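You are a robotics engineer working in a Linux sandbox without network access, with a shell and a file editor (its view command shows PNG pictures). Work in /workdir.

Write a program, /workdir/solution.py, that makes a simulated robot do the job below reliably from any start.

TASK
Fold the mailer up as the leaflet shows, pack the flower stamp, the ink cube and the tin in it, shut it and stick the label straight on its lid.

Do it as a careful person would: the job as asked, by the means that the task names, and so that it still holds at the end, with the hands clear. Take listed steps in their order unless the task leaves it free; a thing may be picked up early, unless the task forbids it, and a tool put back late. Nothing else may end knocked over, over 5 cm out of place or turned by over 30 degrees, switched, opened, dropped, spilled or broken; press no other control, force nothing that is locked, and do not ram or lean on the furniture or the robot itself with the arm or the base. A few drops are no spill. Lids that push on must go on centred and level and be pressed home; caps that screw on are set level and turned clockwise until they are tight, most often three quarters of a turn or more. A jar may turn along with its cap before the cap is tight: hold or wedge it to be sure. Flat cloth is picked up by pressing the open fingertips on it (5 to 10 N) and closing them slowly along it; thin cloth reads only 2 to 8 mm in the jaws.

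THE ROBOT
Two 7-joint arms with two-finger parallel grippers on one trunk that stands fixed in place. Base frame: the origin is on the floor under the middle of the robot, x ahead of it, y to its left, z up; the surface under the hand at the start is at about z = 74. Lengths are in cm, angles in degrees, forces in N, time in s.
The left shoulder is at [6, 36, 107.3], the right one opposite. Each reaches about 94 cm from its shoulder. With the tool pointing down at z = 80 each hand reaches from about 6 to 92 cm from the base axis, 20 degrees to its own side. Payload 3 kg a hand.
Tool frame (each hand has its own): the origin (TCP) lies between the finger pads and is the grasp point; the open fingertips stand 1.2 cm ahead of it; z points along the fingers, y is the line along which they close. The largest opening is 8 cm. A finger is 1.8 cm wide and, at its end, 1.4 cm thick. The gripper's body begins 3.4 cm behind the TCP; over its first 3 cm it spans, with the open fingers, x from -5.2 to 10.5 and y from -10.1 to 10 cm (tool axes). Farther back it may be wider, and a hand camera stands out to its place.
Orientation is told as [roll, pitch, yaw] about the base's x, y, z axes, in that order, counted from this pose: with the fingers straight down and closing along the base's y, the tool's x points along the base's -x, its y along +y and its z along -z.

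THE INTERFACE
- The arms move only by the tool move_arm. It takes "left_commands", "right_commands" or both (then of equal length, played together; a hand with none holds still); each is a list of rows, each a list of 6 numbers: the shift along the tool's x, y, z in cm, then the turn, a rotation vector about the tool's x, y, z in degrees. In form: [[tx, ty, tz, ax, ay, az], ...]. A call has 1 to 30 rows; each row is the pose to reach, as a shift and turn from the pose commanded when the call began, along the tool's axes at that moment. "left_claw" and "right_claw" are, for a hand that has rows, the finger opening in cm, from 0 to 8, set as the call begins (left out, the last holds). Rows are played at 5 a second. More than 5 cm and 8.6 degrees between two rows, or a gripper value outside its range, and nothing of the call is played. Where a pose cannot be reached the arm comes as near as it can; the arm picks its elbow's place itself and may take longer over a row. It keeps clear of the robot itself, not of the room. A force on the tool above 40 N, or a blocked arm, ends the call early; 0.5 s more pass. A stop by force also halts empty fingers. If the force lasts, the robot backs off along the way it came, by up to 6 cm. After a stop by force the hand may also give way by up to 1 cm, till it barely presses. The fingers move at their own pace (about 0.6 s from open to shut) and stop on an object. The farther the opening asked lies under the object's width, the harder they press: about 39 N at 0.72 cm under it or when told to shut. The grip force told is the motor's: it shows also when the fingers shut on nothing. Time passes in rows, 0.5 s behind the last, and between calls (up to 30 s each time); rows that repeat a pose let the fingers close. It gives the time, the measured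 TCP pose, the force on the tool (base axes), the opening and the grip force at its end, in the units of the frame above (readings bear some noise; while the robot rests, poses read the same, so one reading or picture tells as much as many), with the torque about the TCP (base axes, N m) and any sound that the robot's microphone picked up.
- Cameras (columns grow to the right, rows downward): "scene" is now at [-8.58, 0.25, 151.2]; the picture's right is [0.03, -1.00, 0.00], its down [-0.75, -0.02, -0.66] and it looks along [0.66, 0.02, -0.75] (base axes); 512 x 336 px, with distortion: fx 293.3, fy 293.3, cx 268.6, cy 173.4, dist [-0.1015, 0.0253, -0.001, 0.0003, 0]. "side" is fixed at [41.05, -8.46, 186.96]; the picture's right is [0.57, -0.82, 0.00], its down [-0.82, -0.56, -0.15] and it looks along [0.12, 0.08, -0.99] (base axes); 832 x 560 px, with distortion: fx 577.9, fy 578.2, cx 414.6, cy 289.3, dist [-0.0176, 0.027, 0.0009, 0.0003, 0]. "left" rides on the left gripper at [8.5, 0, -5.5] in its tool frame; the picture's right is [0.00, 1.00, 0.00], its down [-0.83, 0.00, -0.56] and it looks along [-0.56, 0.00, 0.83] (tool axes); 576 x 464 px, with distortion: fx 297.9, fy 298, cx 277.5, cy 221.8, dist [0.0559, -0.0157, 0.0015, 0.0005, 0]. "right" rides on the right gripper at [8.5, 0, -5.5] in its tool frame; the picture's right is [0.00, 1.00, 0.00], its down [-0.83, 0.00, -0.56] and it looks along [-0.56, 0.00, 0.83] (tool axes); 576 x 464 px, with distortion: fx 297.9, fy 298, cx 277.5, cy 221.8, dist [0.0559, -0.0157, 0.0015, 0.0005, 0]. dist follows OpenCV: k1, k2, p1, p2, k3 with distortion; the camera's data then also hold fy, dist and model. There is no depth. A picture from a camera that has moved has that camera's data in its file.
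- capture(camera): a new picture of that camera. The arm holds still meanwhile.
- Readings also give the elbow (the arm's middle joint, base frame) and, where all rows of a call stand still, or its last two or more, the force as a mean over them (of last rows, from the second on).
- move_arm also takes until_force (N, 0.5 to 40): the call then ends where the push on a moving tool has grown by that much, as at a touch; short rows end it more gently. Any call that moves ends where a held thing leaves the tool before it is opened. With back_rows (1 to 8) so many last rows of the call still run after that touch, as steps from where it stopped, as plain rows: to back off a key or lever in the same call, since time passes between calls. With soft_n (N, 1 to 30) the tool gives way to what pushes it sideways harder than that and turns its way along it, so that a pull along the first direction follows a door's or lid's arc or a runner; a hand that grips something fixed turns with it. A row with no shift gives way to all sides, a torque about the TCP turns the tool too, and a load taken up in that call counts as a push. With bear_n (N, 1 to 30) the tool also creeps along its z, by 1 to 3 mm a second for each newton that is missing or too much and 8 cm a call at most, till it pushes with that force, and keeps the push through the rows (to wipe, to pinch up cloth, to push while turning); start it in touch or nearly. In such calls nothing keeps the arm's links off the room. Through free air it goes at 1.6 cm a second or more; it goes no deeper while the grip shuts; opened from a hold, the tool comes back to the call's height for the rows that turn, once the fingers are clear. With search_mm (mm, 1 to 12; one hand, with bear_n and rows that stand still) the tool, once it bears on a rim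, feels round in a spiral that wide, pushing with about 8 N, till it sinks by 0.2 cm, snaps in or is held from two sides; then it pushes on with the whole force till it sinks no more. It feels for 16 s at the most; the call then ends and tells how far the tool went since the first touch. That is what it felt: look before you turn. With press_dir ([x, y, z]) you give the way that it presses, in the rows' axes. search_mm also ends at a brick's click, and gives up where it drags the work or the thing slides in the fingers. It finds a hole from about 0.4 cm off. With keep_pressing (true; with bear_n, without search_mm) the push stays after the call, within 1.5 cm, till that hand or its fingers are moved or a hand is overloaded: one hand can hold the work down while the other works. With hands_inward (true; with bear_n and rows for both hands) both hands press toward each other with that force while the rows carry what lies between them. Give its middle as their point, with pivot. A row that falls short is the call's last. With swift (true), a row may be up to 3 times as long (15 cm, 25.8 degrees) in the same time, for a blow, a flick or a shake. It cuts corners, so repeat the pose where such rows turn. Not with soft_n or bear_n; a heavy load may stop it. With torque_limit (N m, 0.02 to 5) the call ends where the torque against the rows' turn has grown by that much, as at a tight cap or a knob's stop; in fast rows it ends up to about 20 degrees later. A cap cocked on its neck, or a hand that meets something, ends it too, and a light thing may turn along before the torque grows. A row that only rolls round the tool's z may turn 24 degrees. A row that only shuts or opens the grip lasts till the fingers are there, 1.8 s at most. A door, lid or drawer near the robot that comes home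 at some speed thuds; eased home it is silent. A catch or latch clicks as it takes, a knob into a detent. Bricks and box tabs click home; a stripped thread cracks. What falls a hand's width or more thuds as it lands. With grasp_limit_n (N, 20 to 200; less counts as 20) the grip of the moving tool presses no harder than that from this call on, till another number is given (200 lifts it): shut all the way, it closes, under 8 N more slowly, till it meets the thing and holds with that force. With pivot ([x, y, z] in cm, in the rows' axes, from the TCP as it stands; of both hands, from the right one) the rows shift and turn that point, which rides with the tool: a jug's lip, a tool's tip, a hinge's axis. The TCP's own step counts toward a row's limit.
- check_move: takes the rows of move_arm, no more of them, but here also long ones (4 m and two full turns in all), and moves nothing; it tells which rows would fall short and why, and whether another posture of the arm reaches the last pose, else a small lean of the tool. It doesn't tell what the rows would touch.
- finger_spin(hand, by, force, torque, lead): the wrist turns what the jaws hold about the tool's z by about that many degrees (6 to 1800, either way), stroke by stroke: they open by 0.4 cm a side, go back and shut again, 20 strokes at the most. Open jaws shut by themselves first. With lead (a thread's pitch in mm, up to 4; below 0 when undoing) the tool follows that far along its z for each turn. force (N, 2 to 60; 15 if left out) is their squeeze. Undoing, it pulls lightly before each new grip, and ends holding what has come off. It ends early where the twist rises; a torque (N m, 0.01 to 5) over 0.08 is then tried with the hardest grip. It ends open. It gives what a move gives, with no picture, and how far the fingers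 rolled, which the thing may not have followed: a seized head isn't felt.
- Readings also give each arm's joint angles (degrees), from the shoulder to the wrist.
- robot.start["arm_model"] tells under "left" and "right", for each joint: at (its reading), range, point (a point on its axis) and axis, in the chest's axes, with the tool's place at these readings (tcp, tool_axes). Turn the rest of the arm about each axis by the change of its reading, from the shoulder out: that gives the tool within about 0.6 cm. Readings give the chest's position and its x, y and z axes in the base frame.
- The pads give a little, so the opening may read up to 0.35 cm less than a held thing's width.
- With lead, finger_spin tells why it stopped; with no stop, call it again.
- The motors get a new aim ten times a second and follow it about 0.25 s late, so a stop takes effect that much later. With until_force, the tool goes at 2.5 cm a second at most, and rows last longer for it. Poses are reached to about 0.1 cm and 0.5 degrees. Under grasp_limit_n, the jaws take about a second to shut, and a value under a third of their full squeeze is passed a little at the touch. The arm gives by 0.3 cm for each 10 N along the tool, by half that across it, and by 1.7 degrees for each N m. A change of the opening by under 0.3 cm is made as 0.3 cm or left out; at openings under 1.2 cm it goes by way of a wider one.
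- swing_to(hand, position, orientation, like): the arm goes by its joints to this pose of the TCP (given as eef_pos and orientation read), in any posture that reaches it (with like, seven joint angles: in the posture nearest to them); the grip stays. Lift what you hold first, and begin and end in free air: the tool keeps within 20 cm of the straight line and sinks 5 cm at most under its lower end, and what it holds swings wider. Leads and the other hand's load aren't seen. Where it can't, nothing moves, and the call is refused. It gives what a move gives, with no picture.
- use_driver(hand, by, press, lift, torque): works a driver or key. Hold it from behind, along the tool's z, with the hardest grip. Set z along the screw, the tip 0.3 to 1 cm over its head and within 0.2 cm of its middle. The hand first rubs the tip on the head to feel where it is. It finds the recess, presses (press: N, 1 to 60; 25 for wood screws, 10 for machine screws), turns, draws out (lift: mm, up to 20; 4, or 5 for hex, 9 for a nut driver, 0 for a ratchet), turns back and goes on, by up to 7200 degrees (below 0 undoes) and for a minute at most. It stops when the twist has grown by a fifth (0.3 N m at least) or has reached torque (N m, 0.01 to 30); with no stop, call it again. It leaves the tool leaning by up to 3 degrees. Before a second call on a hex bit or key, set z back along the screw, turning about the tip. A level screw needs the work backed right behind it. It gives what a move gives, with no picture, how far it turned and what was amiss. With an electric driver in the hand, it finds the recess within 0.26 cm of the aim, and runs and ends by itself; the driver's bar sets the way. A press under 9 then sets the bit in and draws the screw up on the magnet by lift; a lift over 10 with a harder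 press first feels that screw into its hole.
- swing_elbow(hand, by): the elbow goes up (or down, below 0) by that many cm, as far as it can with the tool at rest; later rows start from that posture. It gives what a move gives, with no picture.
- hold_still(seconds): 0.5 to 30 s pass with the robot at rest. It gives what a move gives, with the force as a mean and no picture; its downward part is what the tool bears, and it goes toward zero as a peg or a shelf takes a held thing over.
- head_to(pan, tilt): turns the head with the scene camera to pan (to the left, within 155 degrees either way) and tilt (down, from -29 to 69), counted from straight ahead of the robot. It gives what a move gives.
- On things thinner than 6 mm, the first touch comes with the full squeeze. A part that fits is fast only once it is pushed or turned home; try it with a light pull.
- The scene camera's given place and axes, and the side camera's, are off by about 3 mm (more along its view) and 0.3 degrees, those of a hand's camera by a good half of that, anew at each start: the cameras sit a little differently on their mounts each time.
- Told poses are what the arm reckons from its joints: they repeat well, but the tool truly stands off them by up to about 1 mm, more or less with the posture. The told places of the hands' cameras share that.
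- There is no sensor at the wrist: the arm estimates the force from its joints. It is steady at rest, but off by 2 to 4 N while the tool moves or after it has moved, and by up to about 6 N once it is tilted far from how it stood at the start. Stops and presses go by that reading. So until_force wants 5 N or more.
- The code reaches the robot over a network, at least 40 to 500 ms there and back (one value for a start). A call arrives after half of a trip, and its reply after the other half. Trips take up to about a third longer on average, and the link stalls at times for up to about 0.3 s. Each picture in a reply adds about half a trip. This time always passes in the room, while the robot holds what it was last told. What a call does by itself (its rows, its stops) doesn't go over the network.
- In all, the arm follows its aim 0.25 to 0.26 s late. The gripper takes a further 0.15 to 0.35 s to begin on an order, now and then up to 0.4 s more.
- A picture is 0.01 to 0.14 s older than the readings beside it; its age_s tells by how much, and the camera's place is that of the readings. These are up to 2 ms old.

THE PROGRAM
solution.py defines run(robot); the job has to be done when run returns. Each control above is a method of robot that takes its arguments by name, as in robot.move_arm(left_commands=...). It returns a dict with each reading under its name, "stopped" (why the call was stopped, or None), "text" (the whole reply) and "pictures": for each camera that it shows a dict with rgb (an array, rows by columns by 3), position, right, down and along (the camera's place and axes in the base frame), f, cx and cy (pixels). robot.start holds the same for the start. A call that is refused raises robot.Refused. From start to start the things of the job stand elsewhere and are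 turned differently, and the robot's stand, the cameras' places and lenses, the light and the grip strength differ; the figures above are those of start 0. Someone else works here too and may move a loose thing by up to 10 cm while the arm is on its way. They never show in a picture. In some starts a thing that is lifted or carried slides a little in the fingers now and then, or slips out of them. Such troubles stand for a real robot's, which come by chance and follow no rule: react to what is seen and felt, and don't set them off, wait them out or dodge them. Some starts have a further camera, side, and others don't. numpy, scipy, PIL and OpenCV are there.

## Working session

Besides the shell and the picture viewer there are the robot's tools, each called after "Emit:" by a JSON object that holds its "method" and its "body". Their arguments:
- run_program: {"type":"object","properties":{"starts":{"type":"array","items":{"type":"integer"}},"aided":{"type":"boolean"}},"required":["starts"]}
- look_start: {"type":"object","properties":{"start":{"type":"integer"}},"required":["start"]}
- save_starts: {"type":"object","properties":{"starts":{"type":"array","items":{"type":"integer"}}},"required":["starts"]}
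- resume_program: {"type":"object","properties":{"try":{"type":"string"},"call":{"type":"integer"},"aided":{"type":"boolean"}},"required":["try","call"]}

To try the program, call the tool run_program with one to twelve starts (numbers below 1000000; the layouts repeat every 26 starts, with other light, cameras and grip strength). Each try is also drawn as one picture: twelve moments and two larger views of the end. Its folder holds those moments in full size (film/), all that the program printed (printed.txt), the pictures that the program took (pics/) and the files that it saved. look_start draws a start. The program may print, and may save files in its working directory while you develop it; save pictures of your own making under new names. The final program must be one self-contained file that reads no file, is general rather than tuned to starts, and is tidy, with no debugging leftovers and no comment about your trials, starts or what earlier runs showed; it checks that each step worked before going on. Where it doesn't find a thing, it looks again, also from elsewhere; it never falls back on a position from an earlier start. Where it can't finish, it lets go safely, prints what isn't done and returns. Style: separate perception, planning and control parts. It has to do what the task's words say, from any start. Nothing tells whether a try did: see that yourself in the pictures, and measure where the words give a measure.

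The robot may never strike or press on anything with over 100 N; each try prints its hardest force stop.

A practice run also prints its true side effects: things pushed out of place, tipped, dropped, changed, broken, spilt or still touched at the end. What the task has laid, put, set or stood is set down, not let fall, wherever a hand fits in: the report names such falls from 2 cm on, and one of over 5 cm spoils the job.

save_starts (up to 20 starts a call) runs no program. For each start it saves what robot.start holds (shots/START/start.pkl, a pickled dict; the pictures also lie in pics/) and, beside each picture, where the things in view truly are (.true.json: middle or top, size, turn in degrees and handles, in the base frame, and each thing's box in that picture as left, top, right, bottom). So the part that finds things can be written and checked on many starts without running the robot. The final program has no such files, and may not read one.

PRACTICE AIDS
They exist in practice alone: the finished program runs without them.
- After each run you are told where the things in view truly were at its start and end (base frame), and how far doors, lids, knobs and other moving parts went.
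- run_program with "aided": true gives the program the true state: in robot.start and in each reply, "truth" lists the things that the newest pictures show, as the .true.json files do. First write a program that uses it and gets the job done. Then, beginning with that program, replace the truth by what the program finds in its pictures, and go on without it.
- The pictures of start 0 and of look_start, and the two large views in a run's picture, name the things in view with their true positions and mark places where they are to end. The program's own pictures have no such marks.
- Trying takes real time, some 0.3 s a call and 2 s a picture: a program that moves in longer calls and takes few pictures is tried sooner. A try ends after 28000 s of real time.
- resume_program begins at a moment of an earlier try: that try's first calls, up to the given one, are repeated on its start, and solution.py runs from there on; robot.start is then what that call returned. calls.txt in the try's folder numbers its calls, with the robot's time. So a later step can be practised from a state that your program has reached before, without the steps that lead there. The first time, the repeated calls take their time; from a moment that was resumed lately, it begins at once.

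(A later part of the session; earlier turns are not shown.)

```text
truly, at the start (base frame, cm): mailer middle [54.6, -9.7, 74.1], turned -95.0 degrees; flower stamp middle [54.9, 19.7, 75.8], turned 156.0 degrees; mailer inside top [55.0, -9.8, 74.2], turned -95.0 degrees; ink cube middle [58.8, 27.0, 75.8], turned 146.0 degrees; tin middle [62.7, 34.3, 75.7], turned 152.0 degrees; label middle [62.4, -38.6, 81.5], turned -98.0 degrees; project board middle [58.8, 27.0, 74.4], turned 152.0 degrees; mailer right inner wall middle [53.0, -28.0, 74.1], turned to 0.0 degrees (shut 90.0, open 0.0); mailer right wall top middle [53.3, -24.7, 74.1], turned to 0.0 degrees (shut 90.0, open 0.0); label feeder middle [66.6, -39.2, 77.7], turned -98.0 degrees; mailer right back ear middle [62.4, -21.4, 74.1], turned to 0.0 degrees (shut 90.0, open 0.0); mailer right outer wall middle [53.6, -21.4, 74.1], turned to -0.0 degrees (shut 90.0, open 0.0); mailer right lid wing middle [71.6, -21.3, 74.1], turned to 0.0 degrees (shut 90.0, open 0.0); mailer right front ear middle [44.9, -19.9, 74.1], turned to -0.0 degrees (shut 90.0, open 0.0); mailer back wall middle [63.5, -10.5, 74.1], turned to -0.0 degrees (shut 90.0, open 0.0); mailer left inner wall middle [56.1, 8.5, 74.1], turned to 0.0 degrees (shut 90.0, open 0.0)
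truly, at the end (base frame, cm): mailer middle [46.2, -0.6, 74.1], turned -92.0 degrees; flower stamp middle [43.6, -2.7, 75.1], turned -92.0 degrees; mailer inside top [46.6, -0.6, 74.2], turned -92.0 degrees; ink cube middle [43.7, 2.8, 75.1], turned 179.0 degrees; tin middle [47.9, 0.3, 75.0], turned -171.0 degrees; label middle [46.4, -2.6, 80.2], turned -92.0 degrees; mailer lid middle [46.3, -0.6, 80.1], turned to 91.5 degrees (shut 90.0, open 0.0); mailer right wall top middle [45.9, -8.9, 80.3], turned to 85.3 degrees (shut 90.0, open 0.0); mailer left wall top middle [46.5, 7.8, 80.3], turned to 87.2 degrees (shut 90.0, open 0.0); mailer back wall middle [52.0, -0.8, 77.2], turned to 90.6 degrees (shut 90.0, open 0.0); mailer right lid wing middle [45.9, -8.0, 77.8], turned to 98.8 degrees (shut 90.0, open 0.0); mailer left lid wing middle [46.5, 6.8, 77.8], turned to 99.2 degrees (shut 90.0, open 0.0); mailer right inner wall middle [45.9, -8.7, 77.3], turned to 94.0 degrees (shut 90.0, open 0.0); mailer tuck flap middle [40.6, -0.4, 77.1], turned to 88.1 degrees (shut 90.0, open 0.0); mailer front wall middle [40.3, -0.3, 77.2], turned to 89.4 degrees (shut 90.0, open 0.0); mailer right outer wall middle [45.9, -9.2, 77.2], turned to 89.6 degrees (shut 90.0, open 0.0)
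truly, parts that move: mailer right inner wall turns from 90 (shut) to 0 (open) degrees: 0 at the start, 0 to 143.1 on the way, 94 at the end; mailer right wall top turns from 90 (shut) to 0 (open) degrees: 0 at the start, -3.7 to 88.6 on the way, 85.3 at the end; mailer right back ear turns from 90 (shut) to 0 (open) degrees: 0 at the start, -11.7 to 157.6 on the way, 89.5 at the end; mailer right outer wall turns from 90 (shut) to 0 (open) degrees: -0 at the start, -2 to 90.4 on the way, 89.6 at the end; mailer right lid wing turns from 90 (shut) to 0 (open) degrees: 0 at the start, -1.4 to 169.7 on the way, 98.8 at the end; mailer right front ear turns from 90 (shut) to 0 (open) degrees: -0 at the start, -10.3 to 158.6 on the way, 89.5 at the end; mailer back wall turns from 90 (shut) to 0 (open) degrees: -0 at the start, -0 to 146.2 on the way, 90.6 at the end; mailer left inner wall turns from 90 (shut) to 0 (open) degrees: 0 at the start, 0 to 137.2 on the way, 92.1 at the end

start 189: the program ran to its end; ended at 1002 s after 408 calls; force stops 0; side effects: none; picture: runs/077_start189/film.png
truly, at the start (base frame, cm): mailer middle [40.9, 0.2, 74.1], turned -105.0 degrees; flower stamp middle [42.5, 42.5, 75.8], turned 46.0 degrees; mailer inside top [41.3, 0.1, 74.2], turned -105.0 degrees; ink cube middle [48.0, 36.3, 75.8], turned 36.0 degrees; tin middle [53.5, 30.1, 75.7], turned 42.0 degrees; label middle [47.6, -30.3, 81.5], turned -107.0 degrees; mailer tuck flap middle [66.3, -6.7, 74.1], turned to -0.0 degrees (shut 90.0, open 0.0); mailer right lid wing middle [55.6, -14.3, 74.1], turned to 0.0 degrees (shut 90.0, open 0.0); mailer lid middle [58.1, -4.5, 74.1], turned to 0.0 degrees (shut 90.0, open 0.0); project board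 middle [48.0, 36.3, 74.4], turned 42.0 degrees; label feeder middle [51.7, -31.5, 77.7], turned -107.0 degrees; leaflet middle [83.6, 4.3, 87.3], turned -94.0 degrees; mailer right back ear middle [46.6, -12.7, 74.1], turned to 0.0 degrees (shut 90.0, open 0.0); mailer left lid wing middle [60.9, 5.2, 74.1], turned to 0.0 degrees (shut 90.0, open 0.0); mailer back wall middle [49.6, -2.2, 74.1], turned to -0.0 degrees (shut 90.0, open 0.0); mailer left inner wall middle [45.7, 17.9, 74.1], turned to 0.0 degrees (shut 90.0, open 0.0)
truly, at the end (base frame, cm): mailer middle [46.9, 11.7, 74.1], turned -91.0 degrees; flower stamp middle [44.1, 9.4, 75.1], turned 90.0 degrees; mailer inside top [47.3, 11.7, 74.2], turned -91.0 degrees; ink cube middle [44.4, 14.9, 75.1], turned 91.0 degrees; tin middle [48.6, 12.4, 75.0], turned 82.0 degrees; label middle [47.1, 9.8, 80.2], turned -90.0 degrees; mailer lid middle [47.0, 11.7, 80.1], turned to 91.5 degrees (shut 90.0, open 0.0); mailer right wall top middle [46.8, 3.3, 80.3], turned to 85.4 degrees (shut 90.0, open 0.0); mailer right lid wing middle [46.8, 4.2, 77.8], turned to 95.1 degrees (shut 90.0, open 0.0); mailer back wall middle [52.7, 11.6, 77.2], turned to 90.6 degrees (shut 90.0, open 0.0); mailer left wall top middle [47.0, 20.1, 80.3], turned to 86.3 degrees (shut 90.0, open 0.0); mailer right inner wall middle [46.8, 3.6, 77.3], turned to 93.9 degrees (shut 90.0, open 0.0); mailer right outer wall middle [46.8, 3.1, 77.2], turned to 89.6 degrees (shut 90.0, open 0.0); mailer right back ear middle [50.1, 3.3, 77.0], turned to 89.5 degrees (shut 90.0, open 0.0); mailer tuck flap middle [41.3, 11.8, 77.1], turned to 88.1 degrees (shut 90.0, open 0.0); mailer front wall middle [41.0, 11.8, 77.2], turned to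 89.6 degrees (shut 90.0, open 0.0)
truly, parts that move: mailer tuck flap turns from 90 (shut) to 0 (open) degrees: -0 at the start, -0 to 113.7 on the way, 88.1 at the end; mailer right lid wing turns from 90 (shut) to 0 (open) degrees: 0 at the start, -0.4 to 162.9 on the way, 95.1 at the end; mailer lid turns from 90 (shut) to 0 (open) degrees: 0 at the start, -3.5 to 91.5 on the way, 91.5 at the end; mailer right back ear turns from 90 (shut) to 0 (open) degrees: 0 at the start, -11.5 to 153.8 on the way, 89.5 at the end; mailer left lid wing turns from 90 (shut) to 0 (open) degrees: 0 at the start, 0 to 169.1 on the way, 99.3 at the end; mailer back wall turns from 90 (shut) to 0 (open) degrees: -0 at the start, -0 to 146.1 on the way, 90.6 at the end; mailer left inner wall turns from 90 (shut) to 0 (open) degrees: 0 at the start, 0 to 139.2 on the way, 92.9 at the end; mailer left wall top turns from 90 (shut) to 0 (open) degrees: 0 at the start, -3.4 to 90.4 on the way, 86.3 at the end

start 191: the program ran to its end; ended at 1087 s after 453 calls; force stops 2, the hardest at 40 N; side effects: none; picture: runs/077_start191/film.png
truly, at the start (base frame, cm): mailer middle [43.2, 7.6, 74.1], turned -64.0 degrees; flower stamp middle [51.9, 34.4, 75.9], turned -73.0 degrees; mailer inside top [43.6, 7.8, 74.2], turned -64.0 degrees; ink cube middle [43.8, 32.5, 75.9], turned -83.0 degrees; tin middle [35.7, 30.6, 75.9], turned -77.0 degrees; label middle [52.8, -28.7, 81.5], turned -84.0 degrees; mailer right back ear middle [55.9, 1.6, 74.1], turned to -0.0 degrees (shut 90.0, open 0.0); project board middle [43.8, 32.5, 74.6], turned -77.0 degrees; mailer right lid wing middle [63.8, 6.4, 74.1], turned to 0.0 degrees (shut 90.0, open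 0.0); mailer right inner wall middle [51.3, -8.9, 74.1], turned to 0.0 degrees (shut 90.0, open 0.0); mailer right wall top middle [49.8, -5.9, 74.1], turned to 0.0 degrees (shut 90.0, open 0.0); mailer right outer wall middle [48.4, -2.9, 74.1], turned to -0.0 degrees (shut 90.0, open 0.0); leaflet middle [88.6, -2.2, 87.3], turned -89.0 degrees; mailer back wall middle [51.3, 11.5, 74.1], turned to 0.0 degrees (shut 90.0, open 0.0); mailer lid middle [59.2, 15.4, 74.1], turned to 0.0 degrees (shut 90.0, open 0.0); mailer left lid wing middle [55.0, 24.5, 74.1], turned to 0.0 degrees (shut 90.0, open 0.0)
truly, at the end (base frame, cm): mailer middle [45.3, 11.2, 74.1], turned -89.0 degrees; flower stamp middle [43.2, 9.0, 75.1], turned -88.0 degrees; mailer inside top [45.7, 11.2, 74.2], turned -89.0 degrees; ink cube middle [43.2, 14.5, 75.1], turned -88.0 degrees; tin middle [47.3, 12.2, 75.0], turned 105.0 degrees; label middle [45.5, 9.4, 80.2], turned -89.0 degrees; mailer lid middle [45.4, 11.2, 80.1], turned to 91.5 degrees (shut 90.0, open 0.0); mailer right wall top middle [45.4, 2.8, 80.3], turned to 85.6 degrees (shut 90.0, open 0.0); mailer right lid wing middle [45.4, 3.8, 77.8], turned to 98.4 degrees (shut 90.0, open 0.0); mailer left wall top middle [45.2, 19.6, 80.3], turned to 85.7 degrees (shut 90.0, open 0.0); mailer back wall middle [51.1, 11.3, 77.2], turned to 90.6 degrees (shut 90.0, open 0.0); mailer right inner wall middle [45.4, 3.1, 77.3], turned to 93.7 degrees (shut 90.0, open 0.0); mailer right outer wall middle [45.4, 2.6, 77.2], turned to 89.6 degrees (shut 90.0, open 0.0); mailer right back ear middle [48.7, 2.9, 77.0], turned to 89.5 degrees (shut 90.0, open 0.0); mailer tuck flap middle [39.6, 11.1, 77.1], turned to 88.1 degrees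 (shut 90.0, open 0.0); mailer front wall middle [39.4, 11.1, 77.2], turned to 89.6 degrees (shut 90.0, open 0.0)
truly, parts that move: mailer right back ear turns from 90 (shut) to 0 (open) degrees: -0 at the start, -13.6 to 157.5 on the way, 89.5 at the end; mailer right lid wing turns from 90 (shut) to 0 (open) degrees: 0 at the start, -1.1 to 168 on the way, 98.4 at the end; mailer right inner wall turns from 90 (shut) to 0 (open) degrees: 0 at the start, 0 to 141.9 on the way, 93.7 at the end; mailer right wall top turns from 90 (shut) to 0 (open) degrees: 0 at the start, -3.5 to 88.2 on the way, 85.6 at the end; mailer right outer wall turns from 90 (shut) to 0 (open) degrees: -0 at the start, -2.2 to 90.5 on the way, 89.6 at the end; mailer back wall turns from 90 (shut) to 0 (open) degrees: 0 at the start, 0 to 147.1 on the way, 90.6 at the end; mailer lid turns from 90 (shut) to 0 (open) degrees: 0 at the start, -5.4 to 91.5 on the way, 91.5 at the end; mailer left lid wing turns from 90 (shut) to 0 (open) degrees: 0 at the start, 0 to 170.5 on the way, 99.7 at the end

start 192: the program ran to its end; ended at 992 s after 397 calls; force stops 0; side effects: none; picture: runs/077_start192/film.png
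truly, at the start (base frame, cm): mailer middle [54.7, 5.3, 74.1], turned -77.0 degrees; flower stamp middle [72.3, 36.7, 75.8], turned -87.0 degrees; mailer inside top [55.1, 5.4, 74.2], turned -77.0 degrees; ink cube middle [64.0, 36.9, 75.8], turned -97.0 degrees; tin middle [55.7, 37.2, 75.7], turned -91.0 degrees; label middle [66.1, -26.6, 81.5], turned -113.0 degrees; mailer left inner wall middle [50.6, 23.1, 74.1], turned to 0.0 degrees (shut 90.0, open 0.0); project board middle [64.0, 36.9, 74.4], turned -91.0 degrees; mailer right front ear middle [48.6, -7.3, 74.1], turned to -0.0 degrees (shut 90.0, open 0.0); mailer right outer wall middle [57.4, -6.1, 74.1], turned to -0.0 degrees (shut 90.0, open 0.0); mailer left wall top middle [51.3, 19.9, 74.1], turned to 0.0 degrees (shut 90.0, open 0.0); mailer right wall top middle [58.1, -9.3, 74.1], turned to 0.0 degrees (shut 90.0, open 0.0); mailer front wall middle [46.1, 3.3, 74.1], turned to 0.0 degrees (shut 90.0, open 0.0); mailer right inner wall middle [58.9, -12.5, 74.1], turned to 0.0 degrees (shut 90.0, open 0.0); mailer left outer wall middle [52.1, 16.7, 74.1], turned to -0.0 degrees (shut 90.0, open 0.0); mailer left back ear middle [60.8, 17.9, 74.1], turned to 0.0 degrees (shut 90.0, open 0.0)
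truly, at the end (base frame, cm): mailer middle [48.0, 0.6, 74.1], turned -87.0 degrees; flower stamp middle [45.5, -1.8, 75.1], turned -85.0 degrees; mailer inside top [48.4, 0.6, 74.2], turned -87.0 degrees; ink cube middle [45.4, 3.8, 75.1], turned -88.0 degrees; tin middle [49.8, 1.5, 75.0], turned -48.0 degrees; label middle [48.5, -1.5, 80.2], turned -86.0 degrees; mailer lid middle [48.1, 0.6, 80.1], turned to 91.5 degrees (shut 90.0, open 0.0); mailer right wall top middle [48.4, -7.7, 80.3], turned to 87.9 degrees (shut 90.0, open 0.0); mailer right lid wing middle [48.4, -6.8, 77.8], turned to 97.1 degrees (shut 90.0, open 0.0); mailer back wall middle [53.8, 0.9, 77.2], turned to 90.6 degrees (shut 90.0, open 0.0); mailer left wall top middle [47.6, 9.0, 80.3], turned to 86.6 degrees (shut 90.0, open 0.0); mailer right inner wall middle [48.4, -7.5, 77.3], turned to 91.4 degrees (shut 90.0, open 0.0); mailer right outer wall middle [48.4, -8.0, 77.2], turned to 89.6 degrees (shut 90.0, open 0.0); mailer right back ear middle [51.6, -7.6, 77.0], turned to 89.5 degrees (shut 90.0, open 0.0); mailer tuck flap middle [42.4, 0.4, 77.1], turned to 88.1 degrees (shut 90.0, open 0.0); mailer front wall middle [42.2, 0.3, 77.2], turned to 89.7 degrees (shut 90.0, open 0.0)
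truly, parts that move: mailer left inner wall turns from 90 (shut) to 0 (open) degrees: 0 at the start, 0 to 141.3 on the way, 92.6 at the end; mailer right front ear turns from 90 (shut) to 0 (open) degrees: -0 at the start, -9.3 to 164.1 on the way, 89.5 at the end; mailer right outer wall turns from 90 (shut) to 0 (open) degrees: -0 at the start, -3.3 to 90.6 on the way, 89.6 at the end; mailer left wall top turns from 90 (shut) to 0 (open) degrees: 0 at the start, -3.4 to 89.8 on the way, 86.6 at the end; mailer right wall top turns from 90 (shut) to 0 (open) degrees: 0 at the start, -3.4 to 89.7 on the way, 87.9 at the end; mailer front wall turns from 90 (shut) to 0 (open) degrees: 0 at the start, 0 to 145.4 on the way, 89.7 at the end; mailer right inner wall turns from 90 (shut) to 0 (open) degrees: 0 at the start, 0 to 143.3 on the way, 91.4 at the end; mailer left outer wall turns from 90 (shut) to 0 (open) degrees: -0 at the start, -0.8 to 90.5 on the way, 89.6 at the end

start 193: the program ran to its end; ended at 964 s after 425 calls; force stops 0; side effects: none; picture: runs/077_start193/film.png
truly, at the start (base frame, cm): mailer middle [43.7, -7.0, 74.1], turned -127.0 degrees; flower stamp middle [53.0, 17.2, 75.9], turned 110.0 degrees; mailer inside top [44.0, -7.2, 74.2], turned -127.0 degrees; ink cube middle [61.0, 19.5, 75.9], turned 100.0 degrees; tin middle [69.0, 21.7, 75.8], turned 106.0 degrees; label middle [53.5, -49.6, 81.5], turned -68.0 degrees; project board middle [61.0, 19.5, 74.6], turned 106.0 degrees; mailer left inner wall middle [54.7, 7.6, 74.1], turned to -0.0 degrees (shut 90.0, open 0.0); mailer left front ear middle [43.2, 7.0, 74.1], turned to -0.0 degrees (shut 90.0, open 0.0); mailer left wall top middle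 [52.7, 5.0, 74.1], turned to -0.1 degrees (shut 90.0, open 0.0); mailer left outer wall middle [50.7, 2.4, 74.1], turned to 0.0 degrees (shut 90.0, open 0.0); mailer tuck flap middle [64.6, -22.8, 74.1], turned to 0.0 degrees (shut 90.0, open 0.0); mailer lid middle [57.8, -17.7, 74.1], turned to 0.1 degrees (shut 90.0, open 0.0); mailer right lid wing middle [51.9, -25.8, 74.1], turned to -0.0 degrees (shut 90.0, open 0.0); mailer left lid wing middle [64.0, -9.7, 74.1], turned to -0.0 degrees (shut 90.0, open 0.0); mailer left back ear middle [57.3, -3.6, 74.1], turned to -0.0 degrees (shut 90.0, open 0.0)
truly, at the end (base frame, cm): mailer middle [47.6, 0.8, 74.1], turned -88.0 degrees; flower stamp middle [45.3, -1.4, 75.1], turned 93.0 degrees; mailer inside top [48.0, 0.8, 74.2], turned -88.0 degrees; ink cube middle [45.4, 3.9, 75.1], turned -177.0 degrees; tin middle [49.7, 1.8, 75.0], turned 150.0 degrees; label middle [48.0, -1.1, 80.2], turned -88.0 degrees; mailer lid middle [47.7, 0.8, 80.1], turned to 91.5 degrees (shut 90.0, open 0.0); mailer right wall top middle [48.0, -7.6, 80.3], turned to 85.3 degrees (shut 90.0, open 0.0); mailer right lid wing middle [47.9, -6.6, 77.8], turned to 97.7 degrees (shut 90.0, open 0.0); mailer back wall middle [53.4, 1.1, 77.2], turned to 90.6 degrees (shut 90.0, open 0.0); mailer left wall top middle [47.2, 9.2, 80.3], turned to 86.4 degrees (shut 90.0, open 0.0); mailer right inner wall middle [48.0, -7.3, 77.3], turned to 94.0 degrees (shut 90.0, open 0.0); mailer right outer wall middle [48.0, -7.8, 77.2], turned to 89.6 degrees (shut 90.0, open 0.0); mailer right back ear middle [51.2, -7.4, 77.0], turned to 89.5 degrees (shut 90.0, open 0.0); mailer tuck flap middle [42.0, 0.6, 77.1], turned to 88.1 degrees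 (shut 90.0, open 0.0); mailer front wall middle [41.7, 0.5, 77.2], turned to 89.6 degrees (shut 90.0, open 0.0)
truly, parts that move: mailer left inner wall turns from 90 (shut) to 0 (open) degrees: -0 at the start, -0.1 to 134.8 on the way, 92.9 at the end; mailer left front ear turns from 90 (shut) to 0 (open) degrees: -0 at the start, -8.8 to 152.4 on the way, 89.5 at the end; mailer left wall top turns from 90 (shut) to 0 (open) degrees: -0.1 at the start, -2.9 to 90.2 on the way, 86.4 at the end; mailer left outer wall turns from 90 (shut) to 0 (open) degrees: 0 at the start, -0.5 to 90.5 on the way, 89.6 at the end; mailer tuck flap turns from 90 (shut) to 0 (open) degrees: 0 at the start, 0 to 112.4 on the way, 88.1 at the end; mailer lid turns from 90 (shut) to 0 (open) degrees: 0.1 at the start, -6 to 91.5 on the way, 91.5 at the end; mailer right lid wing turns from 90 (shut) to 0 (open) degrees: -0 at the start, -1.2 to 166.4 on the way, 97.7 at the end; mailer left lid wing turns from 90 (shut) to 0 (open) degrees: -0 at the start, -0.4 to 170.3 on the way, 99.7 at the end

start 196: the program ran to its end; ended at 922 s after 401 calls; force stops 1, the hardest at 40 N; side effects: none; picture: runs/077_start196/film.png
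truly, at the start (base frame, cm): mailer middle [44.8, -5.3, 74.1], turned -59.0 degrees; flower stamp middle [39.2, 26.6, 75.8], turned 114.0 degrees; mailer inside top [45.1, -5.0, 74.2], turned -59.0 degrees; ink cube middle [47.0, 29.4, 75.8], turned 104.0 degrees; tin middle [54.8, 32.2, 75.7], turned 110.0 degrees; label middle [51.3, -36.7, 81.5], turned -110.0 degrees; project board middle [47.0, 29.4, 74.4], turned 110.0 degrees; mailer right back ear middle [58.0, -10.1, 74.1], turned to 0.0 degrees (shut 90.0, open 0.0); mailer right inner wall middle [54.2, -20.9, 74.1], turned to 0.0 degrees (shut 90.0, open 0.0); mailer right wall top middle [52.5, -18.1, 74.1], turned to 0.0 degrees (shut 90.0, open 0.0); mailer right lid wing middle [65.4, -4.6, 74.1], turned to 0.0 degrees (shut 90.0, open 0.0); mailer right outer wall middle [50.8, -15.3, 74.1], turned to -0.0 degrees (shut 90.0, open 0.0); mailer left lid wing middle [54.9, 12.6, 74.1], turned to 0.0 degrees (shut 90.0, open 0.0); leaflet middle [88.5, -9.5, 87.3], turned -89.0 degrees; label feeder middle [55.4, -38.1, 77.7], turned -110.0 degrees; mailer back wall middle [52.5, -0.6, 74.1], turned to -0.0 degrees (shut 90.0, open 0.0)
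truly, at the end (base frame, cm): mailer middle [46.3, 3.2, 74.1], turned -87.0 degrees; flower stamp middle [43.5, 0.9, 75.1], turned 93.0 degrees; mailer inside top [46.7, 3.2, 74.2], turned -87.0 degrees; ink cube middle [43.4, 6.3, 75.1], turned -177.0 degrees; tin middle [47.9, 4.1, 75.0], turned 153.0 degrees; label middle [46.6, 1.0, 80.2], turned -86.0 degrees; mailer lid middle [46.4, 3.2, 80.1], turned to 91.5 degrees (shut 90.0, open 0.0); mailer right wall top middle [46.8, -5.2, 80.3], turned to 89.1 degrees (shut 90.0, open 0.0); mailer right lid wing middle [46.7, -4.3, 77.8], turned to 98.1 degrees (shut 90.0, open 0.0); mailer back wall middle [52.1, 3.5, 77.2], turned to 90.6 degrees (shut 90.0, open 0.0); mailer left wall top middle [45.8, 11.5, 80.3], turned to 87.1 degrees (shut 90.0, open 0.0); mailer right inner wall middle [46.8, -4.9, 77.3], turned to 90.2 degrees (shut 90.0, open 0.0); mailer right outer wall middle [46.8, -5.4, 77.2], turned to 89.6 degrees (shut 90.0, open 0.0); mailer right back ear middle [50.0, -5.0, 77.0], turned to 89.5 degrees (shut 90.0, open 0.0); mailer tuck flap middle [40.7, 2.8, 77.1], turned to 88.1 degrees (shut 90.0, open 0.0); mailer front wall middle [40.4, 2.8, 77.2], turned to 89.6 degrees (shut 90.0, open 0.0)
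truly, parts that move: mailer right back ear turns from 90 (shut) to 0 (open) degrees: 0 at the start, -12.4 to 157.9 on the way, 89.5 at the end; mailer right inner wall turns from 90 (shut) to 0 (open) degrees: 0 at the start, 0 to 142.2 on the way, 90.2 at the end; mailer right wall top turns from 90 (shut) to 0 (open) degrees: 0 at the start, -3.5 to 90.7 on the way, 89.1 at the end; mailer right lid wing turns from 90 (shut) to 0 (open) degrees: 0 at the start, -1 to 167.8 on the way, 98.1 at the end; mailer right outer wall turns from 90 (shut) to 0 (open) degrees: -0 at the start, -2.7 to 90.5 on the way, 89.6 at the end; mailer left lid wing turns from 90 (shut) to 0 (open) degrees: 0 at the start, 0 to 170 on the way, 99.5 at the end; mailer back wall turns from 90 (shut) to 0 (open) degrees: -0 at the start, -0 to 146.5 on the way, 90.6 at the end; mailer right front ear turns from 90 (shut) to 0 (open) degrees: -0 at the start, -11.7 to 162.8 on the way, 89.5 at the end

start 197: the program ran to its end; ended at 984 s after 438 calls; force stops 0; side effects: none; picture: runs/077_start197/film.png
truly, at the start (base frame, cm): mailer middle [50.8, -3.1, 74.1], turned -69.0 degrees; flower stamp middle [74.6, 39.5, 75.8], turned -27.0 degrees; mailer inside top [51.2, -2.9, 74.2], turned -69.0 degrees; ink cube middle [70.3, 32.4, 75.8], turned -37.0 degrees; tin middle [66.0, 25.3, 75.7], turned -31.0 degrees; label middle [64.8, -33.9, 81.5], turned -74.0 degrees; mailer right inner wall middle [57.4, -20.2, 74.1], turned to 0.0 degrees (shut 90.0, open 0.0); mailer right wall top middle [56.2, -17.1, 74.1], turned to 0.0 degrees (shut 90.0, open 0.0); label feeder middle [69.0, -32.7, 77.7], turned -74.0 degrees; mailer right outer wall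 middle [55.0, -14.0, 74.1], turned to -0.0 degrees (shut 90.0, open 0.0); mailer right back ear middle [62.9, -10.1, 74.1], turned to 0.0 degrees (shut 90.0, open 0.0); mailer right front ear middle [46.5, -16.5, 74.1], turned to -0.0 degrees (shut 90.0, open 0.0); mailer right lid wing middle [71.2, -6.0, 74.1], turned to 0.0 degrees (shut 90.0, open 0.0); mailer back wall middle [59.1, 0.2, 74.1], turned to -0.0 degrees (shut 90.0, open 0.0); mailer front wall middle [42.5, -6.3, 74.1], turned to 0.0 degrees (shut 90.0, open 0.0); mailer lid middle [67.4, 3.3, 74.1], turned to -0.0 degrees (shut 90.0, open 0.0)
truly, at the end (base frame, cm): mailer middle [46.0, 1.1, 74.1], turned -90.0 degrees; flower stamp middle [43.5, -1.1, 75.1], turned 91.0 degrees; mailer inside top [46.4, 1.1, 74.2], turned -90.0 degrees; ink cube middle [43.7, 4.5, 75.1], turned 91.0 degrees; tin middle [47.7, 2.0, 75.0], turned 10.0 degrees; label middle [46.5, -0.9, 80.2], turned -90.0 degrees; mailer lid middle [46.1, 1.1, 80.1], turned to 91.5 degrees (shut 90.0, open 0.0); mailer right wall top middle [46.1, -7.3, 80.3], turned to 86.2 degrees (shut 90.0, open 0.0); mailer right lid wing middle [46.1, -6.3, 77.8], turned to 99.5 degrees (shut 90.0, open 0.0); mailer back wall middle [51.9, 1.1, 77.2], turned to 90.6 degrees (shut 90.0, open 0.0); mailer left wall top middle [46.0, 9.5, 80.3], turned to 87.0 degrees (shut 90.0, open 0.0); mailer right inner wall middle [46.1, -7.0, 77.3], turned to 93.1 degrees (shut 90.0, open 0.0); mailer right outer wall middle [46.1, -7.5, 77.2], turned to 89.6 degrees (shut 90.0, open 0.0); mailer right back ear middle [49.3, -7.3, 77.0], turned to 89.5 degrees (shut 90.0, open 0.0); mailer tuck flap middle [40.4, 1.1, 77.1], turned to 88.1 degrees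 (shut 90.0, open 0.0); mailer front wall middle [40.2, 1.1, 77.2], turned to 89.6 degrees (shut 90.0, open 0.0)
truly, parts that move: mailer right inner wall turns from 90 (shut) to 0 (open) degrees: 0 at the start, 0 to 142 on the way, 93.1 at the end; mailer right wall top turns from 90 (shut) to 0 (open) degrees: 0 at the start, -3.5 to 89.5 on the way, 86.2 at the end; mailer right outer wall turns from 90 (shut) to 0 (open) degrees: -0 at the start, -3.2 to 90.4 on the way, 89.6 at the end; mailer right back ear turns from 90 (shut) to 0 (open) degrees: 0 at the start, -12.2 to 157.5 on the way, 89.5 at the end; mailer right front ear turns from 90 (shut) to 0 (open) degrees: -0 at the start, -8.5 to 163.4 on the way, 89.5 at the end; mailer right lid wing turns from 90 (shut) to 0 (open) degrees: 0 at the start, -1.3 to 169.7 on the way, 99.5 at the end; mailer back wall turns from 90 (shut) to 0 (open) degrees: -0 at the start, -0 to 146.4 on the way, 90.6 at the end; mailer front wall turns from 90 (shut) to 0 (open) degrees: 0 at the start, 0 to 145 on the way, 89.6 at the end

start 199: the program ran to its end; ended at 868 s after 393 calls; force stops 0; side effects: none; picture: runs/077_start199/film.png
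truly, at the start (base frame, cm): mailer middle [56.3, 11.9, 74.1], turned -147.0 degrees; flower stamp middle [60.3, 36.4, 75.8], turned 136.0 degrees; mailer inside top [56.5, 11.6, 74.2], turned -147.0 degrees; ink cube middle [66.4, 42.1, 75.8], turned 126.0 degrees; tin middle [72.5, 47.7, 75.7], turned 132.0 degrees; label middle [65.2, -26.1, 81.5], turned -105.0 degrees; mailer right back ear middle [52.0, -1.4, 74.1], turned to 0.0 degrees (shut 90.0, open 0.0); mailer right lid wing middle [57.7, -8.6, 74.1], turned to 0.0 degrees (shut 90.0, open 0.0); mailer back wall middle [61.2, 4.4, 74.1], turned to -0.0 degrees (shut 90.0, open 0.0); mailer lid middle [66.1, -2.9, 74.1], turned to 0.0 degrees (shut 90.0, open 0.0); mailer right outer wall middle [46.5, 5.5, 74.1], turned to -0.0 degrees (shut 90.0, open 0.0); mailer right wall top middle [43.7, 3.7, 74.1], turned to -0.0 degrees (shut 90.0, open 0.0); mailer right inner wall middle [41.0, 1.9, 74.1], turned to 0.0 degrees (shut 90.0, open 0.0); mailer tuck flap middle [70.7, -10.1, 74.1], turned to -0.0 degrees (shut 90.0, open 0.0); mailer left front ear middle [60.6, 25.3, 74.1], turned to -0.0 degrees (shut 90.0, open 0.0); project board middle [66.4, 42.1, 74.4], turned 132.0 degrees
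truly, at the end (base frame, cm): mailer middle [47.1, 1.2, 74.1], turned -90.0 degrees; flower stamp middle [44.8, -1.1, 75.1], turned 91.0 degrees; mailer inside top [47.5, 1.2, 74.2], turned -90.0 degrees; ink cube middle [45.0, 4.1, 75.1], turned 180.0 degrees; tin middle [49.3, 1.9, 75.0], turned 172.0 degrees; label middle [47.2, -0.7, 80.2], turned -91.0 degrees; mailer lid middle [47.2, 1.2, 80.1], turned to 91.5 degrees (shut 90.0, open 0.0); mailer right wall top middle [47.2, -7.2, 80.3], turned to 87.5 degrees (shut 90.0, open 0.0); mailer right lid wing middle [47.2, -6.2, 77.8], turned to 98.6 degrees (shut 90.0, open 0.0); mailer back wall middle [52.9, 1.2, 77.2], turned to 90.6 degrees (shut 90.0, open 0.0); mailer left wall top middle [47.1, 9.5, 80.3], turned to 85.9 degrees (shut 90.0, open 0.0); mailer right inner wall middle [47.2, -6.9, 77.3], turned to 91.8 degrees (shut 90.0, open 0.0); mailer right outer wall middle [47.2, -7.4, 77.2], turned to 89.6 degrees (shut 90.0, open 0.0); mailer right back ear middle [50.4, -7.2, 77.0], turned to 89.5 degrees (shut 90.0, open 0.0); mailer tuck flap middle [41.5, 1.1, 77.1], turned to 88.1 degrees (shut 90.0, open 0.0); mailer front wall middle [41.3, 1.1, 77.2], turned to 89.5 degrees (shut 90.0, open 0.0)
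truly, parts that move: mailer right back ear turns from 90 (shut) to 0 (open) degrees: 0 at the start, -14.3 to 156.2 on the way, 89.5 at the end; mailer right lid wing turns from 90 (shut) to 0 (open) degrees: 0 at the start, -0.1 to 168.5 on the way, 98.6 at the end; mailer back wall turns from 90 (shut) to 0 (open) degrees: -0 at the start, -0 to 147.4 on the way, 90.6 at the end; mailer lid turns from 90 (shut) to 0 (open) degrees: 0 at the start, -5.4 to 91.5 on the way, 91.5 at the end; mailer right outer wall turns from 90 (shut) to 0 (open) degrees: -0 at the start, -3.2 to 90.5 on the way, 89.6 at the end; mailer right wall top turns from 90 (shut) to 0 (open) degrees: -0 at the start, -3.5 to 89 on the way, 87.5 at the end; mailer right inner wall turns from 90 (shut) to 0 (open) degrees: 0 at the start, 0 to 142.8 on the way, 91.8 at the end; mailer tuck flap turns from 90 (shut) to 0 (open) degrees: -0 at the start, -0 to 113.7 on the way, 88.1 at the end

start 200: the program ran to its end; ended at 923 s after 422 calls; force stops 0; side effects: none; picture: runs/077_start200/film.png
truly, at the start (base frame, cm): mailer middle [47.8, 5.1, 74.1], turned -96.0 degrees; flower stamp middle [50.2, 29.5, 76.0], turned 127.0 degrees; mailer inside top [48.2, 5.1, 74.2], turned -96.0 degrees; ink cube middle [57.2, 34.0, 75.9], turned 117.0 degrees; tin middle [64.2, 38.5, 75.8], turned 123.0 degrees; label middle [59.1, -28.0, 81.5], turned -71.0 degrees; project board middle [57.2, 34.0, 74.6], turned 123.0 degrees; mailer right back ear middle [55.4, -6.7, 74.1], turned to -0.0 degrees (shut 90.0, open 0.0); mailer right lid wing middle [64.6, -6.7, 74.1], turned to -0.0 degrees (shut 90.0, open 0.0); mailer back wall middle [56.7, 4.2, 74.1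], turned to 0.0 degrees (shut 90.0, open 0.0); mailer lid middle [65.5, 3.3, 74.1], turned to -0.0 degrees (shut 90.0, open 0.0); mailer left inner wall middle [49.6, 23.3, 74.1], turned to -0.1 degrees (shut 90.0, open 0.0); mailer right outer wall middle [46.6, -6.5, 74.1], turned to -0.0 degrees (shut 90.0, open 0.0); mailer right wall top middle [46.2, -9.8, 74.1], turned to 0.0 degrees (shut 90.0, open 0.0); mailer tuck flap middle [73.9, 2.4, 74.1], turned to 0.0 degrees (shut 90.0, open 0.0); mailer right inner wall middle [45.9, -13.1, 74.1], turned to 0.0 degrees (shut 90.0, open 0.0)
truly, at the end (base frame, cm): mailer middle [46.9, 11.5, 74.1], turned -90.0 degrees; flower stamp middle [44.6, 9.1, 75.1], turned 91.0 degrees; mailer inside top [47.3, 11.5, 74.2], turned -90.0 degrees; ink cube middle [44.7, 14.7, 75.1], turned -178.0 degrees; tin middle [49.1, 12.1, 75.0], turned 163.0 degrees; label middle [47.3, 9.7, 80.2], turned -89.0 degrees; mailer lid middle [47.0, 11.5, 80.1], turned to 91.5 degrees (shut 90.0, open 0.0); mailer right wall top middle [47.0, 3.2, 80.3], turned to 85.3 degrees (shut 90.0, open 0.0); mailer right lid wing middle [47.0, 4.1, 77.8], turned to 98.6 degrees (shut 90.0, open 0.0); mailer back wall middle [52.8, 11.6, 77.2], turned to 90.6 degrees (shut 90.0, open 0.0); mailer left wall top middle [46.9, 19.9, 80.3], turned to 86.0 degrees (shut 90.0, open 0.0); mailer right inner wall middle [47.0, 3.4, 77.3], turned to 94.0 degrees (shut 90.0, open 0.0); mailer right outer wall middle [47.0, 2.9, 77.2], turned to 89.6 degrees (shut 90.0, open 0.0); mailer right back ear middle [50.2, 3.2, 77.0], turned to 89.5 degrees (shut 90.0, open 0.0); mailer tuck flap middle [41.3, 11.5, 77.1], turned to 88.1 degrees (shut 90.0,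 open 0.0); mailer front wall middle [41.1, 11.5, 77.2], turned to 89.5 degrees (shut 90.0, open 0.0)
truly, parts that move: mailer right back ear turns from 90 (shut) to 0 (open) degrees: -0 at the start, -14.7 to 153.8 on the way, 89.5 at the end; mailer right lid wing turns from 90 (shut) to 0 (open) degrees: -0 at the start, -1.3 to 168.8 on the way, 98.6 at the end; mailer back wall turns from 90 (shut) to 0 (open) degrees: 0 at the start, 0 to 147.6 on the way, 90.6 at the end; mailer lid turns from 90 (shut) to 0 (open) degrees: -0 at the start, -4 to 91.5 on the way, 91.5 at the end; mailer left inner wall turns from 90 (shut) to 0 (open) degrees: -0.1 at the start, -0.1 to 140.2 on the way, 93.2 at the end; mailer right outer wall turns from 90 (shut) to 0 (open) degrees: -0 at the start, -1.5 to 90.5 on the way, 89.6 at the end; mailer right wall top turns from 90 (shut) to 0 (open) degrees: 0 at the start, -3.5 to 89 on the way, 85.3 at the end; mailer tuck flap turns from 90 (shut) to 0 (open) degrees: 0 at the start, 0 to 113.7 on the way, 88.1 at the end
```

```bash
cd /workdir; for s in 183 184 185 186 189 191 192 193 196 197 199 200; do echo "-- $s"; grep -E "RETRY|TROUBLE|SLIPPED|UNWIND|label at|efused|>>.*(limit| N ;|reach|block|thud)" runs/077_start$s/log.txt | cut -c1-260; done
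```

```text
-- 183
   TROUBLE ['persist', 'attempt', 'raise_by_inner_wall', 'pinch_inner_wall', '<run_path>.Trouble: the inner wall is not in the jaws'] [[-87, 82, 65, 150, -83, 39, -16], [-31, 59, 67, 126, -75, 55, 84]]
   RETRY the right side did not rise
   label at (array([-0.  , -0.05,  0.  ]), np.float64(0.5000000000000018))
-- 184
   label at (array([ 0.14, -0.16,  0.  ]), np.float64(-1.0000000000000042))
-- 185
   label at (array([ 0.3 , -0.16,  0.  ]), np.float64(2.6994081206729514e-15))
-- 186
   RETRY the front wall does not stand
   label at (array([ 1.59, -0.42,  0.  ]), np.float64(-2.0000000000000075))
-- 189
   label at (array([-0.05, -0.05,  0.  ]), np.float64(-0.5000000000000128))
-- 191
   >> 31.6 c17 ['stopped in row 10 (left hand):  40 N ; ']
   >> 36.2 c21 ['stopped in row 2 (right hand):  40 N ; ']
   RETRY the front wall did not rise
   RETRY the front wall did not rise
   label at (array([ 0., -0.,  0.]), np.float64(1.0000000000000069))
-- 192
   label at (array([0.02, 0.35, 0.  ]), np.float64(1.0000000000000104))
-- 193
   label at (array([-0.  , -0.05,  0.  ]), np.float64(-1.5861651130968077e-14))
-- 196
   >> 33.0 c17 ['stopped in row 15 (right hand):  40 N ; ']
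   label at (array([ 0.35, -0.07,  0.  ]), np.float64(-2.923223677890034e-15))
-- 197
573 SLIPPED:tin[-24.   20.3   1.7]/0/57 ink[-30.9  24.8   1.8]/0/51 flo[-35.6  23.6   1.8]/0/83 None  | l p=[-34.28  19.41   5.79] F=[ 0.1 -0.7 -0.4] w=1.44 q=[-63  71  70 112 -78  65 -37]
617 SLIPPED:tin[-23.9  20.3   1.7]/0/57 ink[-18.2  -3.8   0.9]/0/89 flo[ 2.2 -2.7  1.1]/0/179 None  | l p=[-13.42  -3.67   9.6 ] F=[-1.5  1.5 -1.4] w=0.0 q=[-53  44  76 145 -68  47  78]
   label at (array([-0.05,  0.05,  0.  ]), np.float64(1.892638392635049e-15))
-- 199
   label at (array([-0.05, -0.05,  0.  ]), np.float64(-1.0000000000000018))
-- 200
   label at (array([-0.2, -0.2,  0. ]), np.float64(-0.5000000000000006))
```

View /workdir/runs/077_start191/film.png

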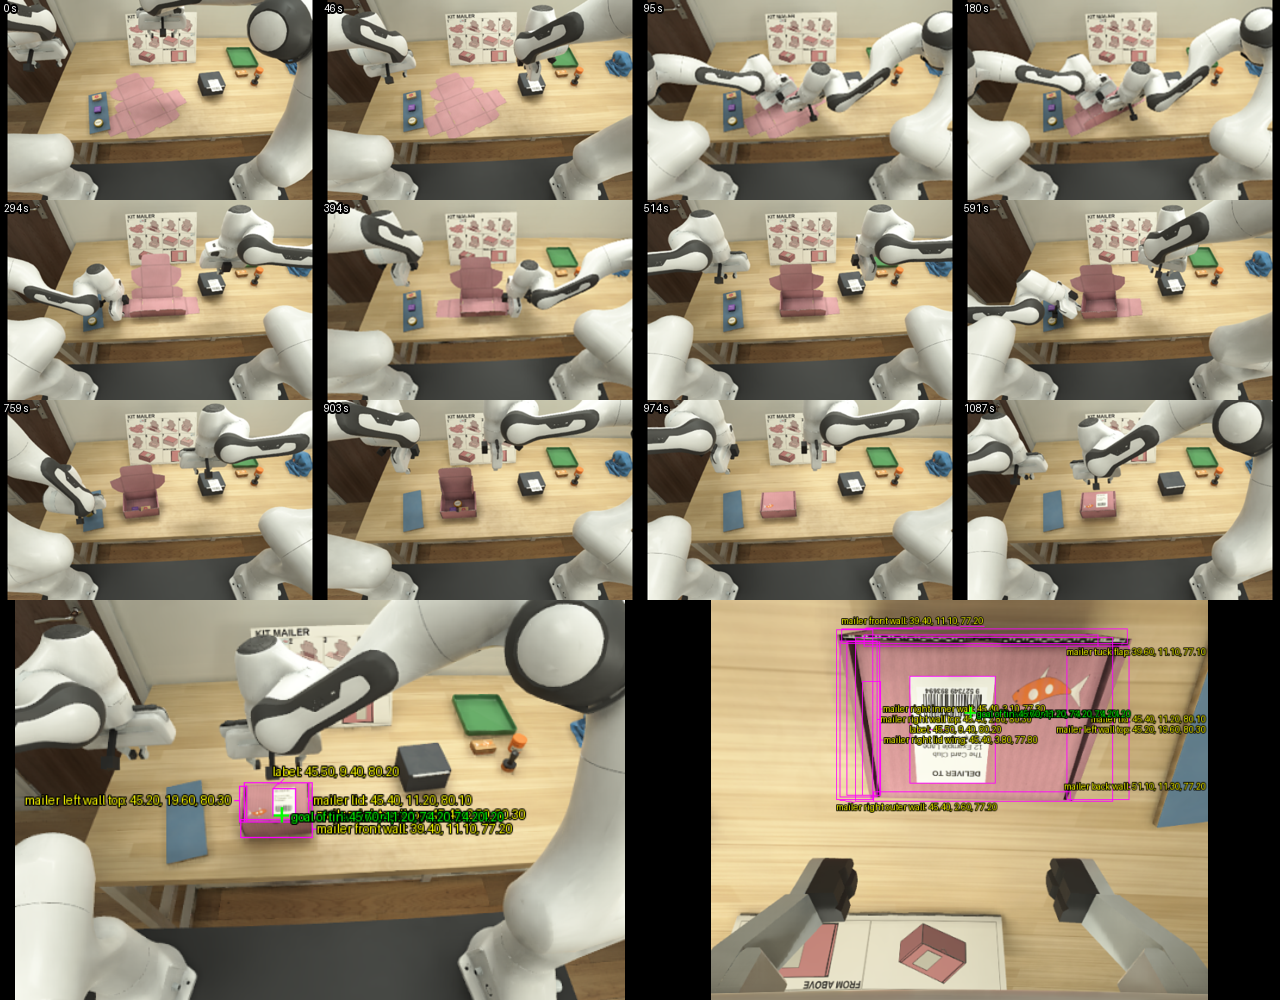

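```bash
cd /workdir; W=230 ./L2 077 191 | sed -n 1,60p; echo; echo ----196; W=230 ./L2 077 196 | sed -n 1,24p
```

```text
== survey call 0
   look 3 err [-0.28  0.1 ] -0.1 
== clear_board call 10
   >> 31.6 c17 ['stopped in row 10 (left hand):  40 N ; ']
34 board slid [1.3  3.57 0.  ]: (43.3,7.6,0.1 -64 0)  | l p=[-24.31  17.69   2.14] F=[1.9 1.9 2.6] w=6.01 H=20 q=[ -8  22   4 148  -8   9  17]
   >> 36.2 c21 ['stopped in row 2 (right hand):  40 N ; ']
   mismatch [0.023]
   look 8 err [-0.25  0.1 ] 0.1 
== raise_front call 29
46 to front: f~0 b~0 (43.3,7.7,0.1 -64 0) 
   swung 57.0 r None [-75  58  99 140 -62  71  37] [-76  56  99 140 -61  69  36]
   swung 61.9 l None [-100   59  102  144  -61   71 -111] [-100   58  102  144  -61   71 -111]
   squeeze -0.25 h0.01 z0.07 P0 Z1
   squeeze 0.00 h-0.03 z0.03 P2 Z0
   squeeze 0.25 h-0.03 z0.02 P8 Z1
81 edge beyond -0.10 floor -0.03: (43.4,7.7,0.1 -64 0)  | r p=[  4.99 -12.96   1.22] F=[-1.2 -9.1  0.4] w=0.0 H=21 q=[-23  57  61 138 -84  48  77]
86 64: (43.5,7.7,0.1 -63 0)  | r p=[ 5.13 -9.49  6.13] F=[ 0.1  0.  -1.9] w=0.0 H=21 q=[-31  56  67 138 -82  43  72]
88 behind: (43.5,7.7,0.1 -63 0)  | r p=[  4.94 -13.43   2.04] F=[-1.6  0.6 -0.7] w=0.0 H=22 q=[-24  56  62 139 -84  47  78]
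95 front over: (43.5,7.7,0.1 -63 0)  | r p=[ 5.29 -5.81  5.3 ] F=[-1.   0.4 -1.1] w=0.0 H=21 q=[-31  60  63 134 -89  34  71]
   mismatch [0.023, 0.023]
   look 10 err [-0.32  0.06] -0.4 F=-0/0
   RETRY the front wall did not rise
103 to front: f~0 b~0 (43.5,7.7,0.1 -63 0) 
   squeeze -0.25 h0.01 z0.03 P1 Z-1
   squeeze 0.00 h0.01 z0.03 P3 Z-0
   squeeze 0.25 h0.01 z0.03 P9 Z2
122 edge beyond -0.10 floor 0.04: (43.5,7.7,0.1 -63 0)  | r p=[  4.94 -12.98   1.26] F=[ 1.4 -8.1  1.5] w=0.0 H=20 q=[-22  55  60 138 -83  46  77]
127 64: (43.6,7.8,0.1 -63 0)  | r p=[ 5.07 -9.42  6.16] F=[-0.6  0.4 -1.4] w=0.0 H=20 q=[-29  53  66 138 -81  41  72]
130 behind: (43.6,7.8,0.1 -63 0)  | r p=[  5.02 -13.51   2.09] F=[-0.9  1.3 -0.6] w=0.0 H=22 q=[-23  53  61 139 -82  45  76]
137 front over: (43.6,7.8,0.1 -63 0)  | r p=[ 5.31 -5.86  5.42] F=[-1.   0.2 -1.7] w=0.0 H=20 q=[-30  59  62 134 -87  32  70]
   mismatch [0.023, 0.023]
   look 11 err [-0.28  0.08] 0.4 F=0/0
   RETRY the front wall did not rise
145 to front: f~0 b~0 (43.6,7.8,0.1 -63 0) 
   squeeze -0.25 h0.02 z0.03 P-0 Z1
   squeeze 0.00 h0.02 z0.03 P5 Z2
   squeeze 0.15 h0.02 z0.03 P7 Z2
   squeeze 0.30 h0.02 z0.03 P11 Z3
165 edge beyond -0.05 floor 0.04: (43.6,7.8,0.1 -63 0)  | r p=[  5.03 -12.92   1.25] F=[  2.8 -10.2   1.7] w=0.0 H=20 q=[-21  53  59 137 -81  44  75]
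170 64: (43.9,7.9,0.1 -62 0) F=60 | r p=[ 5.12 -9.58  6.58] F=[ 1.8 -9.4 10. ] w=0.0 H=22 q=[-29  51  66 138 -79  39  70]
172 behind: (43.9,7.9,0.1 -62 0) F=28 | r p=[  4.98 -13.3    2.12] F=[-0.6  0.5 -2.2] w=0.0 H=20 q=[-22  51  60 139 -81  43  75]
180 front over: (43.9,7.9,0.1 -62 0) F=102 | r p=[ 5.28 -5.88  5.41] F=[-0.5 -0.8  0.3] w=0.0 H=20 q=[-29  57  61 134 -87  30  70]
   mismatch [0.025, 0.025]
   look 12 err [-0.36  0.05] 0.3 F=55/102
== place_blank call 83
187 to pinch: f~57 b~0 (43.9,7.9,0.1 -62 0) 
198 pinched: (41.6,6.8,0.6 -61 4) F=86 B=2 | r p=[ 5.03 -5.84  5.63] F=[-1.1  1.5 -2.2] w=0.16 q=[-29  65  71 132 -82  60 -21]
205 placed: (44.0,1.7,0.1 -90 0) | r p=[ 5.05 -5.9   4.82] F=[-1.3  0.   0.1] w=0.16 q=[-32  62  70 136 -83  57   7]
   mismatch [0.028]
   look 13 err [-0.27 -0.09] -0.1 F=56/89
== raise_back call 93
219 pinched: (42.0,1.6,0.6 -89 3) F=87 B=2 | r p=[ 4.96 -5.85  5.7 ] F=[-0.8 -0.8 -1.5] w=0.2 q=[-44  71  69 143 -97  45   7]
223 placed: (44.0,1.5,0.1 -90 0) | r p=[ 5.09 -5.82  4.86] F=[-0.2 -0.4 -0.9] w=0.2 q=[-44  71  68 141 -97  44   5]
232 pressed: (44.0,1.5,0.1 -90 0)
243 over: (52.3,1.5,5.5 -89 112) F=12 B=112 | r p=[ 4.96 13.33 14.85] F=[-4.8  0.4  0.9] w=0.2 H=11 q=[-31  81  81  91 -43  83 -31]
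249 unpressed: (49.7,1.5,5.9 -90 87) F=30 B=87
252 down: (44.1,1.6,0.3 -91 1) F=88 B=50
   off r c111 [-0.32 -0.05 -0.08] 0.5 [-85  62 101 143 -64  74 -32]
   mismatch [0.039, 0.039]
   look 15 err [-0.3   0.08] 0.3 B=52/50 F=39/88

----196
== survey call 0
   look 3 err [-0.09  0.04] 0.1 
== clear_board call 10
== raise_front call 10
10 to front: f~0 (44.8,-5.3,0.1 -59 0) 
   swung 17.6 r None [-97  59 102 144 -61  71  15] [-97  57 102 144 -60  70  15]
   swung 21.7 l None [-80  58 100 141 -62  71 -88] [-80  57 100 141 -61  71 -89]
   >> 33.0 c17 ['stopped in row 15 (right hand):  40 N ; ']
   squeeze -0.25 h0.03 z0.08 P1 Z-0
   squeeze 0.00 h-0.01 z0.01 P3 Z2
   squeeze 0.25 h0.01 z0.02 P11 Z2
44 edge beyond -0.10 floor 0.01: (44.8,-5.2,0.1 -59 0)  | r p=[  4.97 -12.94   1.22] F=[  3.  -11.6   1.7] w=0.0 H=20 q=[-50  54  62 150 -92  45  60]
49 64: (45.0,-5.2,0.1 -58 0) F=60 | r p=[ 5.12 -9.68  6.54] F=[ 1.7 -9.7 13.2] w=0.01 H=20 q=[-58  53  71 150 -85  41  52]
51 behind: (45.0,-5.2,0.1 -58 0) F=28 | r p=[  4.98 -13.43   2.08] F=[ 1.8  0.3 -0.7] w=0.0 H=21 q=[-51  52  64 151 -91  45  60]
58 front over: (45.0,-5.2,0.1 -58 0) F=103 | r p=[ 5.29 -5.86  5.39] F=[ 2.3 -2.6  2.5] w=0.01 H=21 q=[-57  60  65 145 -90  34  50]
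   mismatch [0.026, 0.026]
   look 8 err [-0.03  0.07] -0.1 F=56/103
== place_blank call 32
65 to pinch: f~57 b~0 (45.0,-5.2,0.1 -58 0) 
76 pinched: (42.9,-6.4,0.6 -58 4) F=86 B=3 | r p=[ 5.02 -5.82  5.65] F=[-0.1  0.2 -0.5] w=0.16 q=[-55  65  74 145 -87  61 -36]
83 placed: (44.5,-4.4,0.1 -90 0) | r p=[ 5.   -5.86  4.78] F=[0.5 0.8 0. ] w=0.16 q=[-46  66  72 143 -88  60   2]
   mismatch [0.027]
   look 9 err [0.01 0.01] 0.3 F=56/90
== raise_back call 42
```

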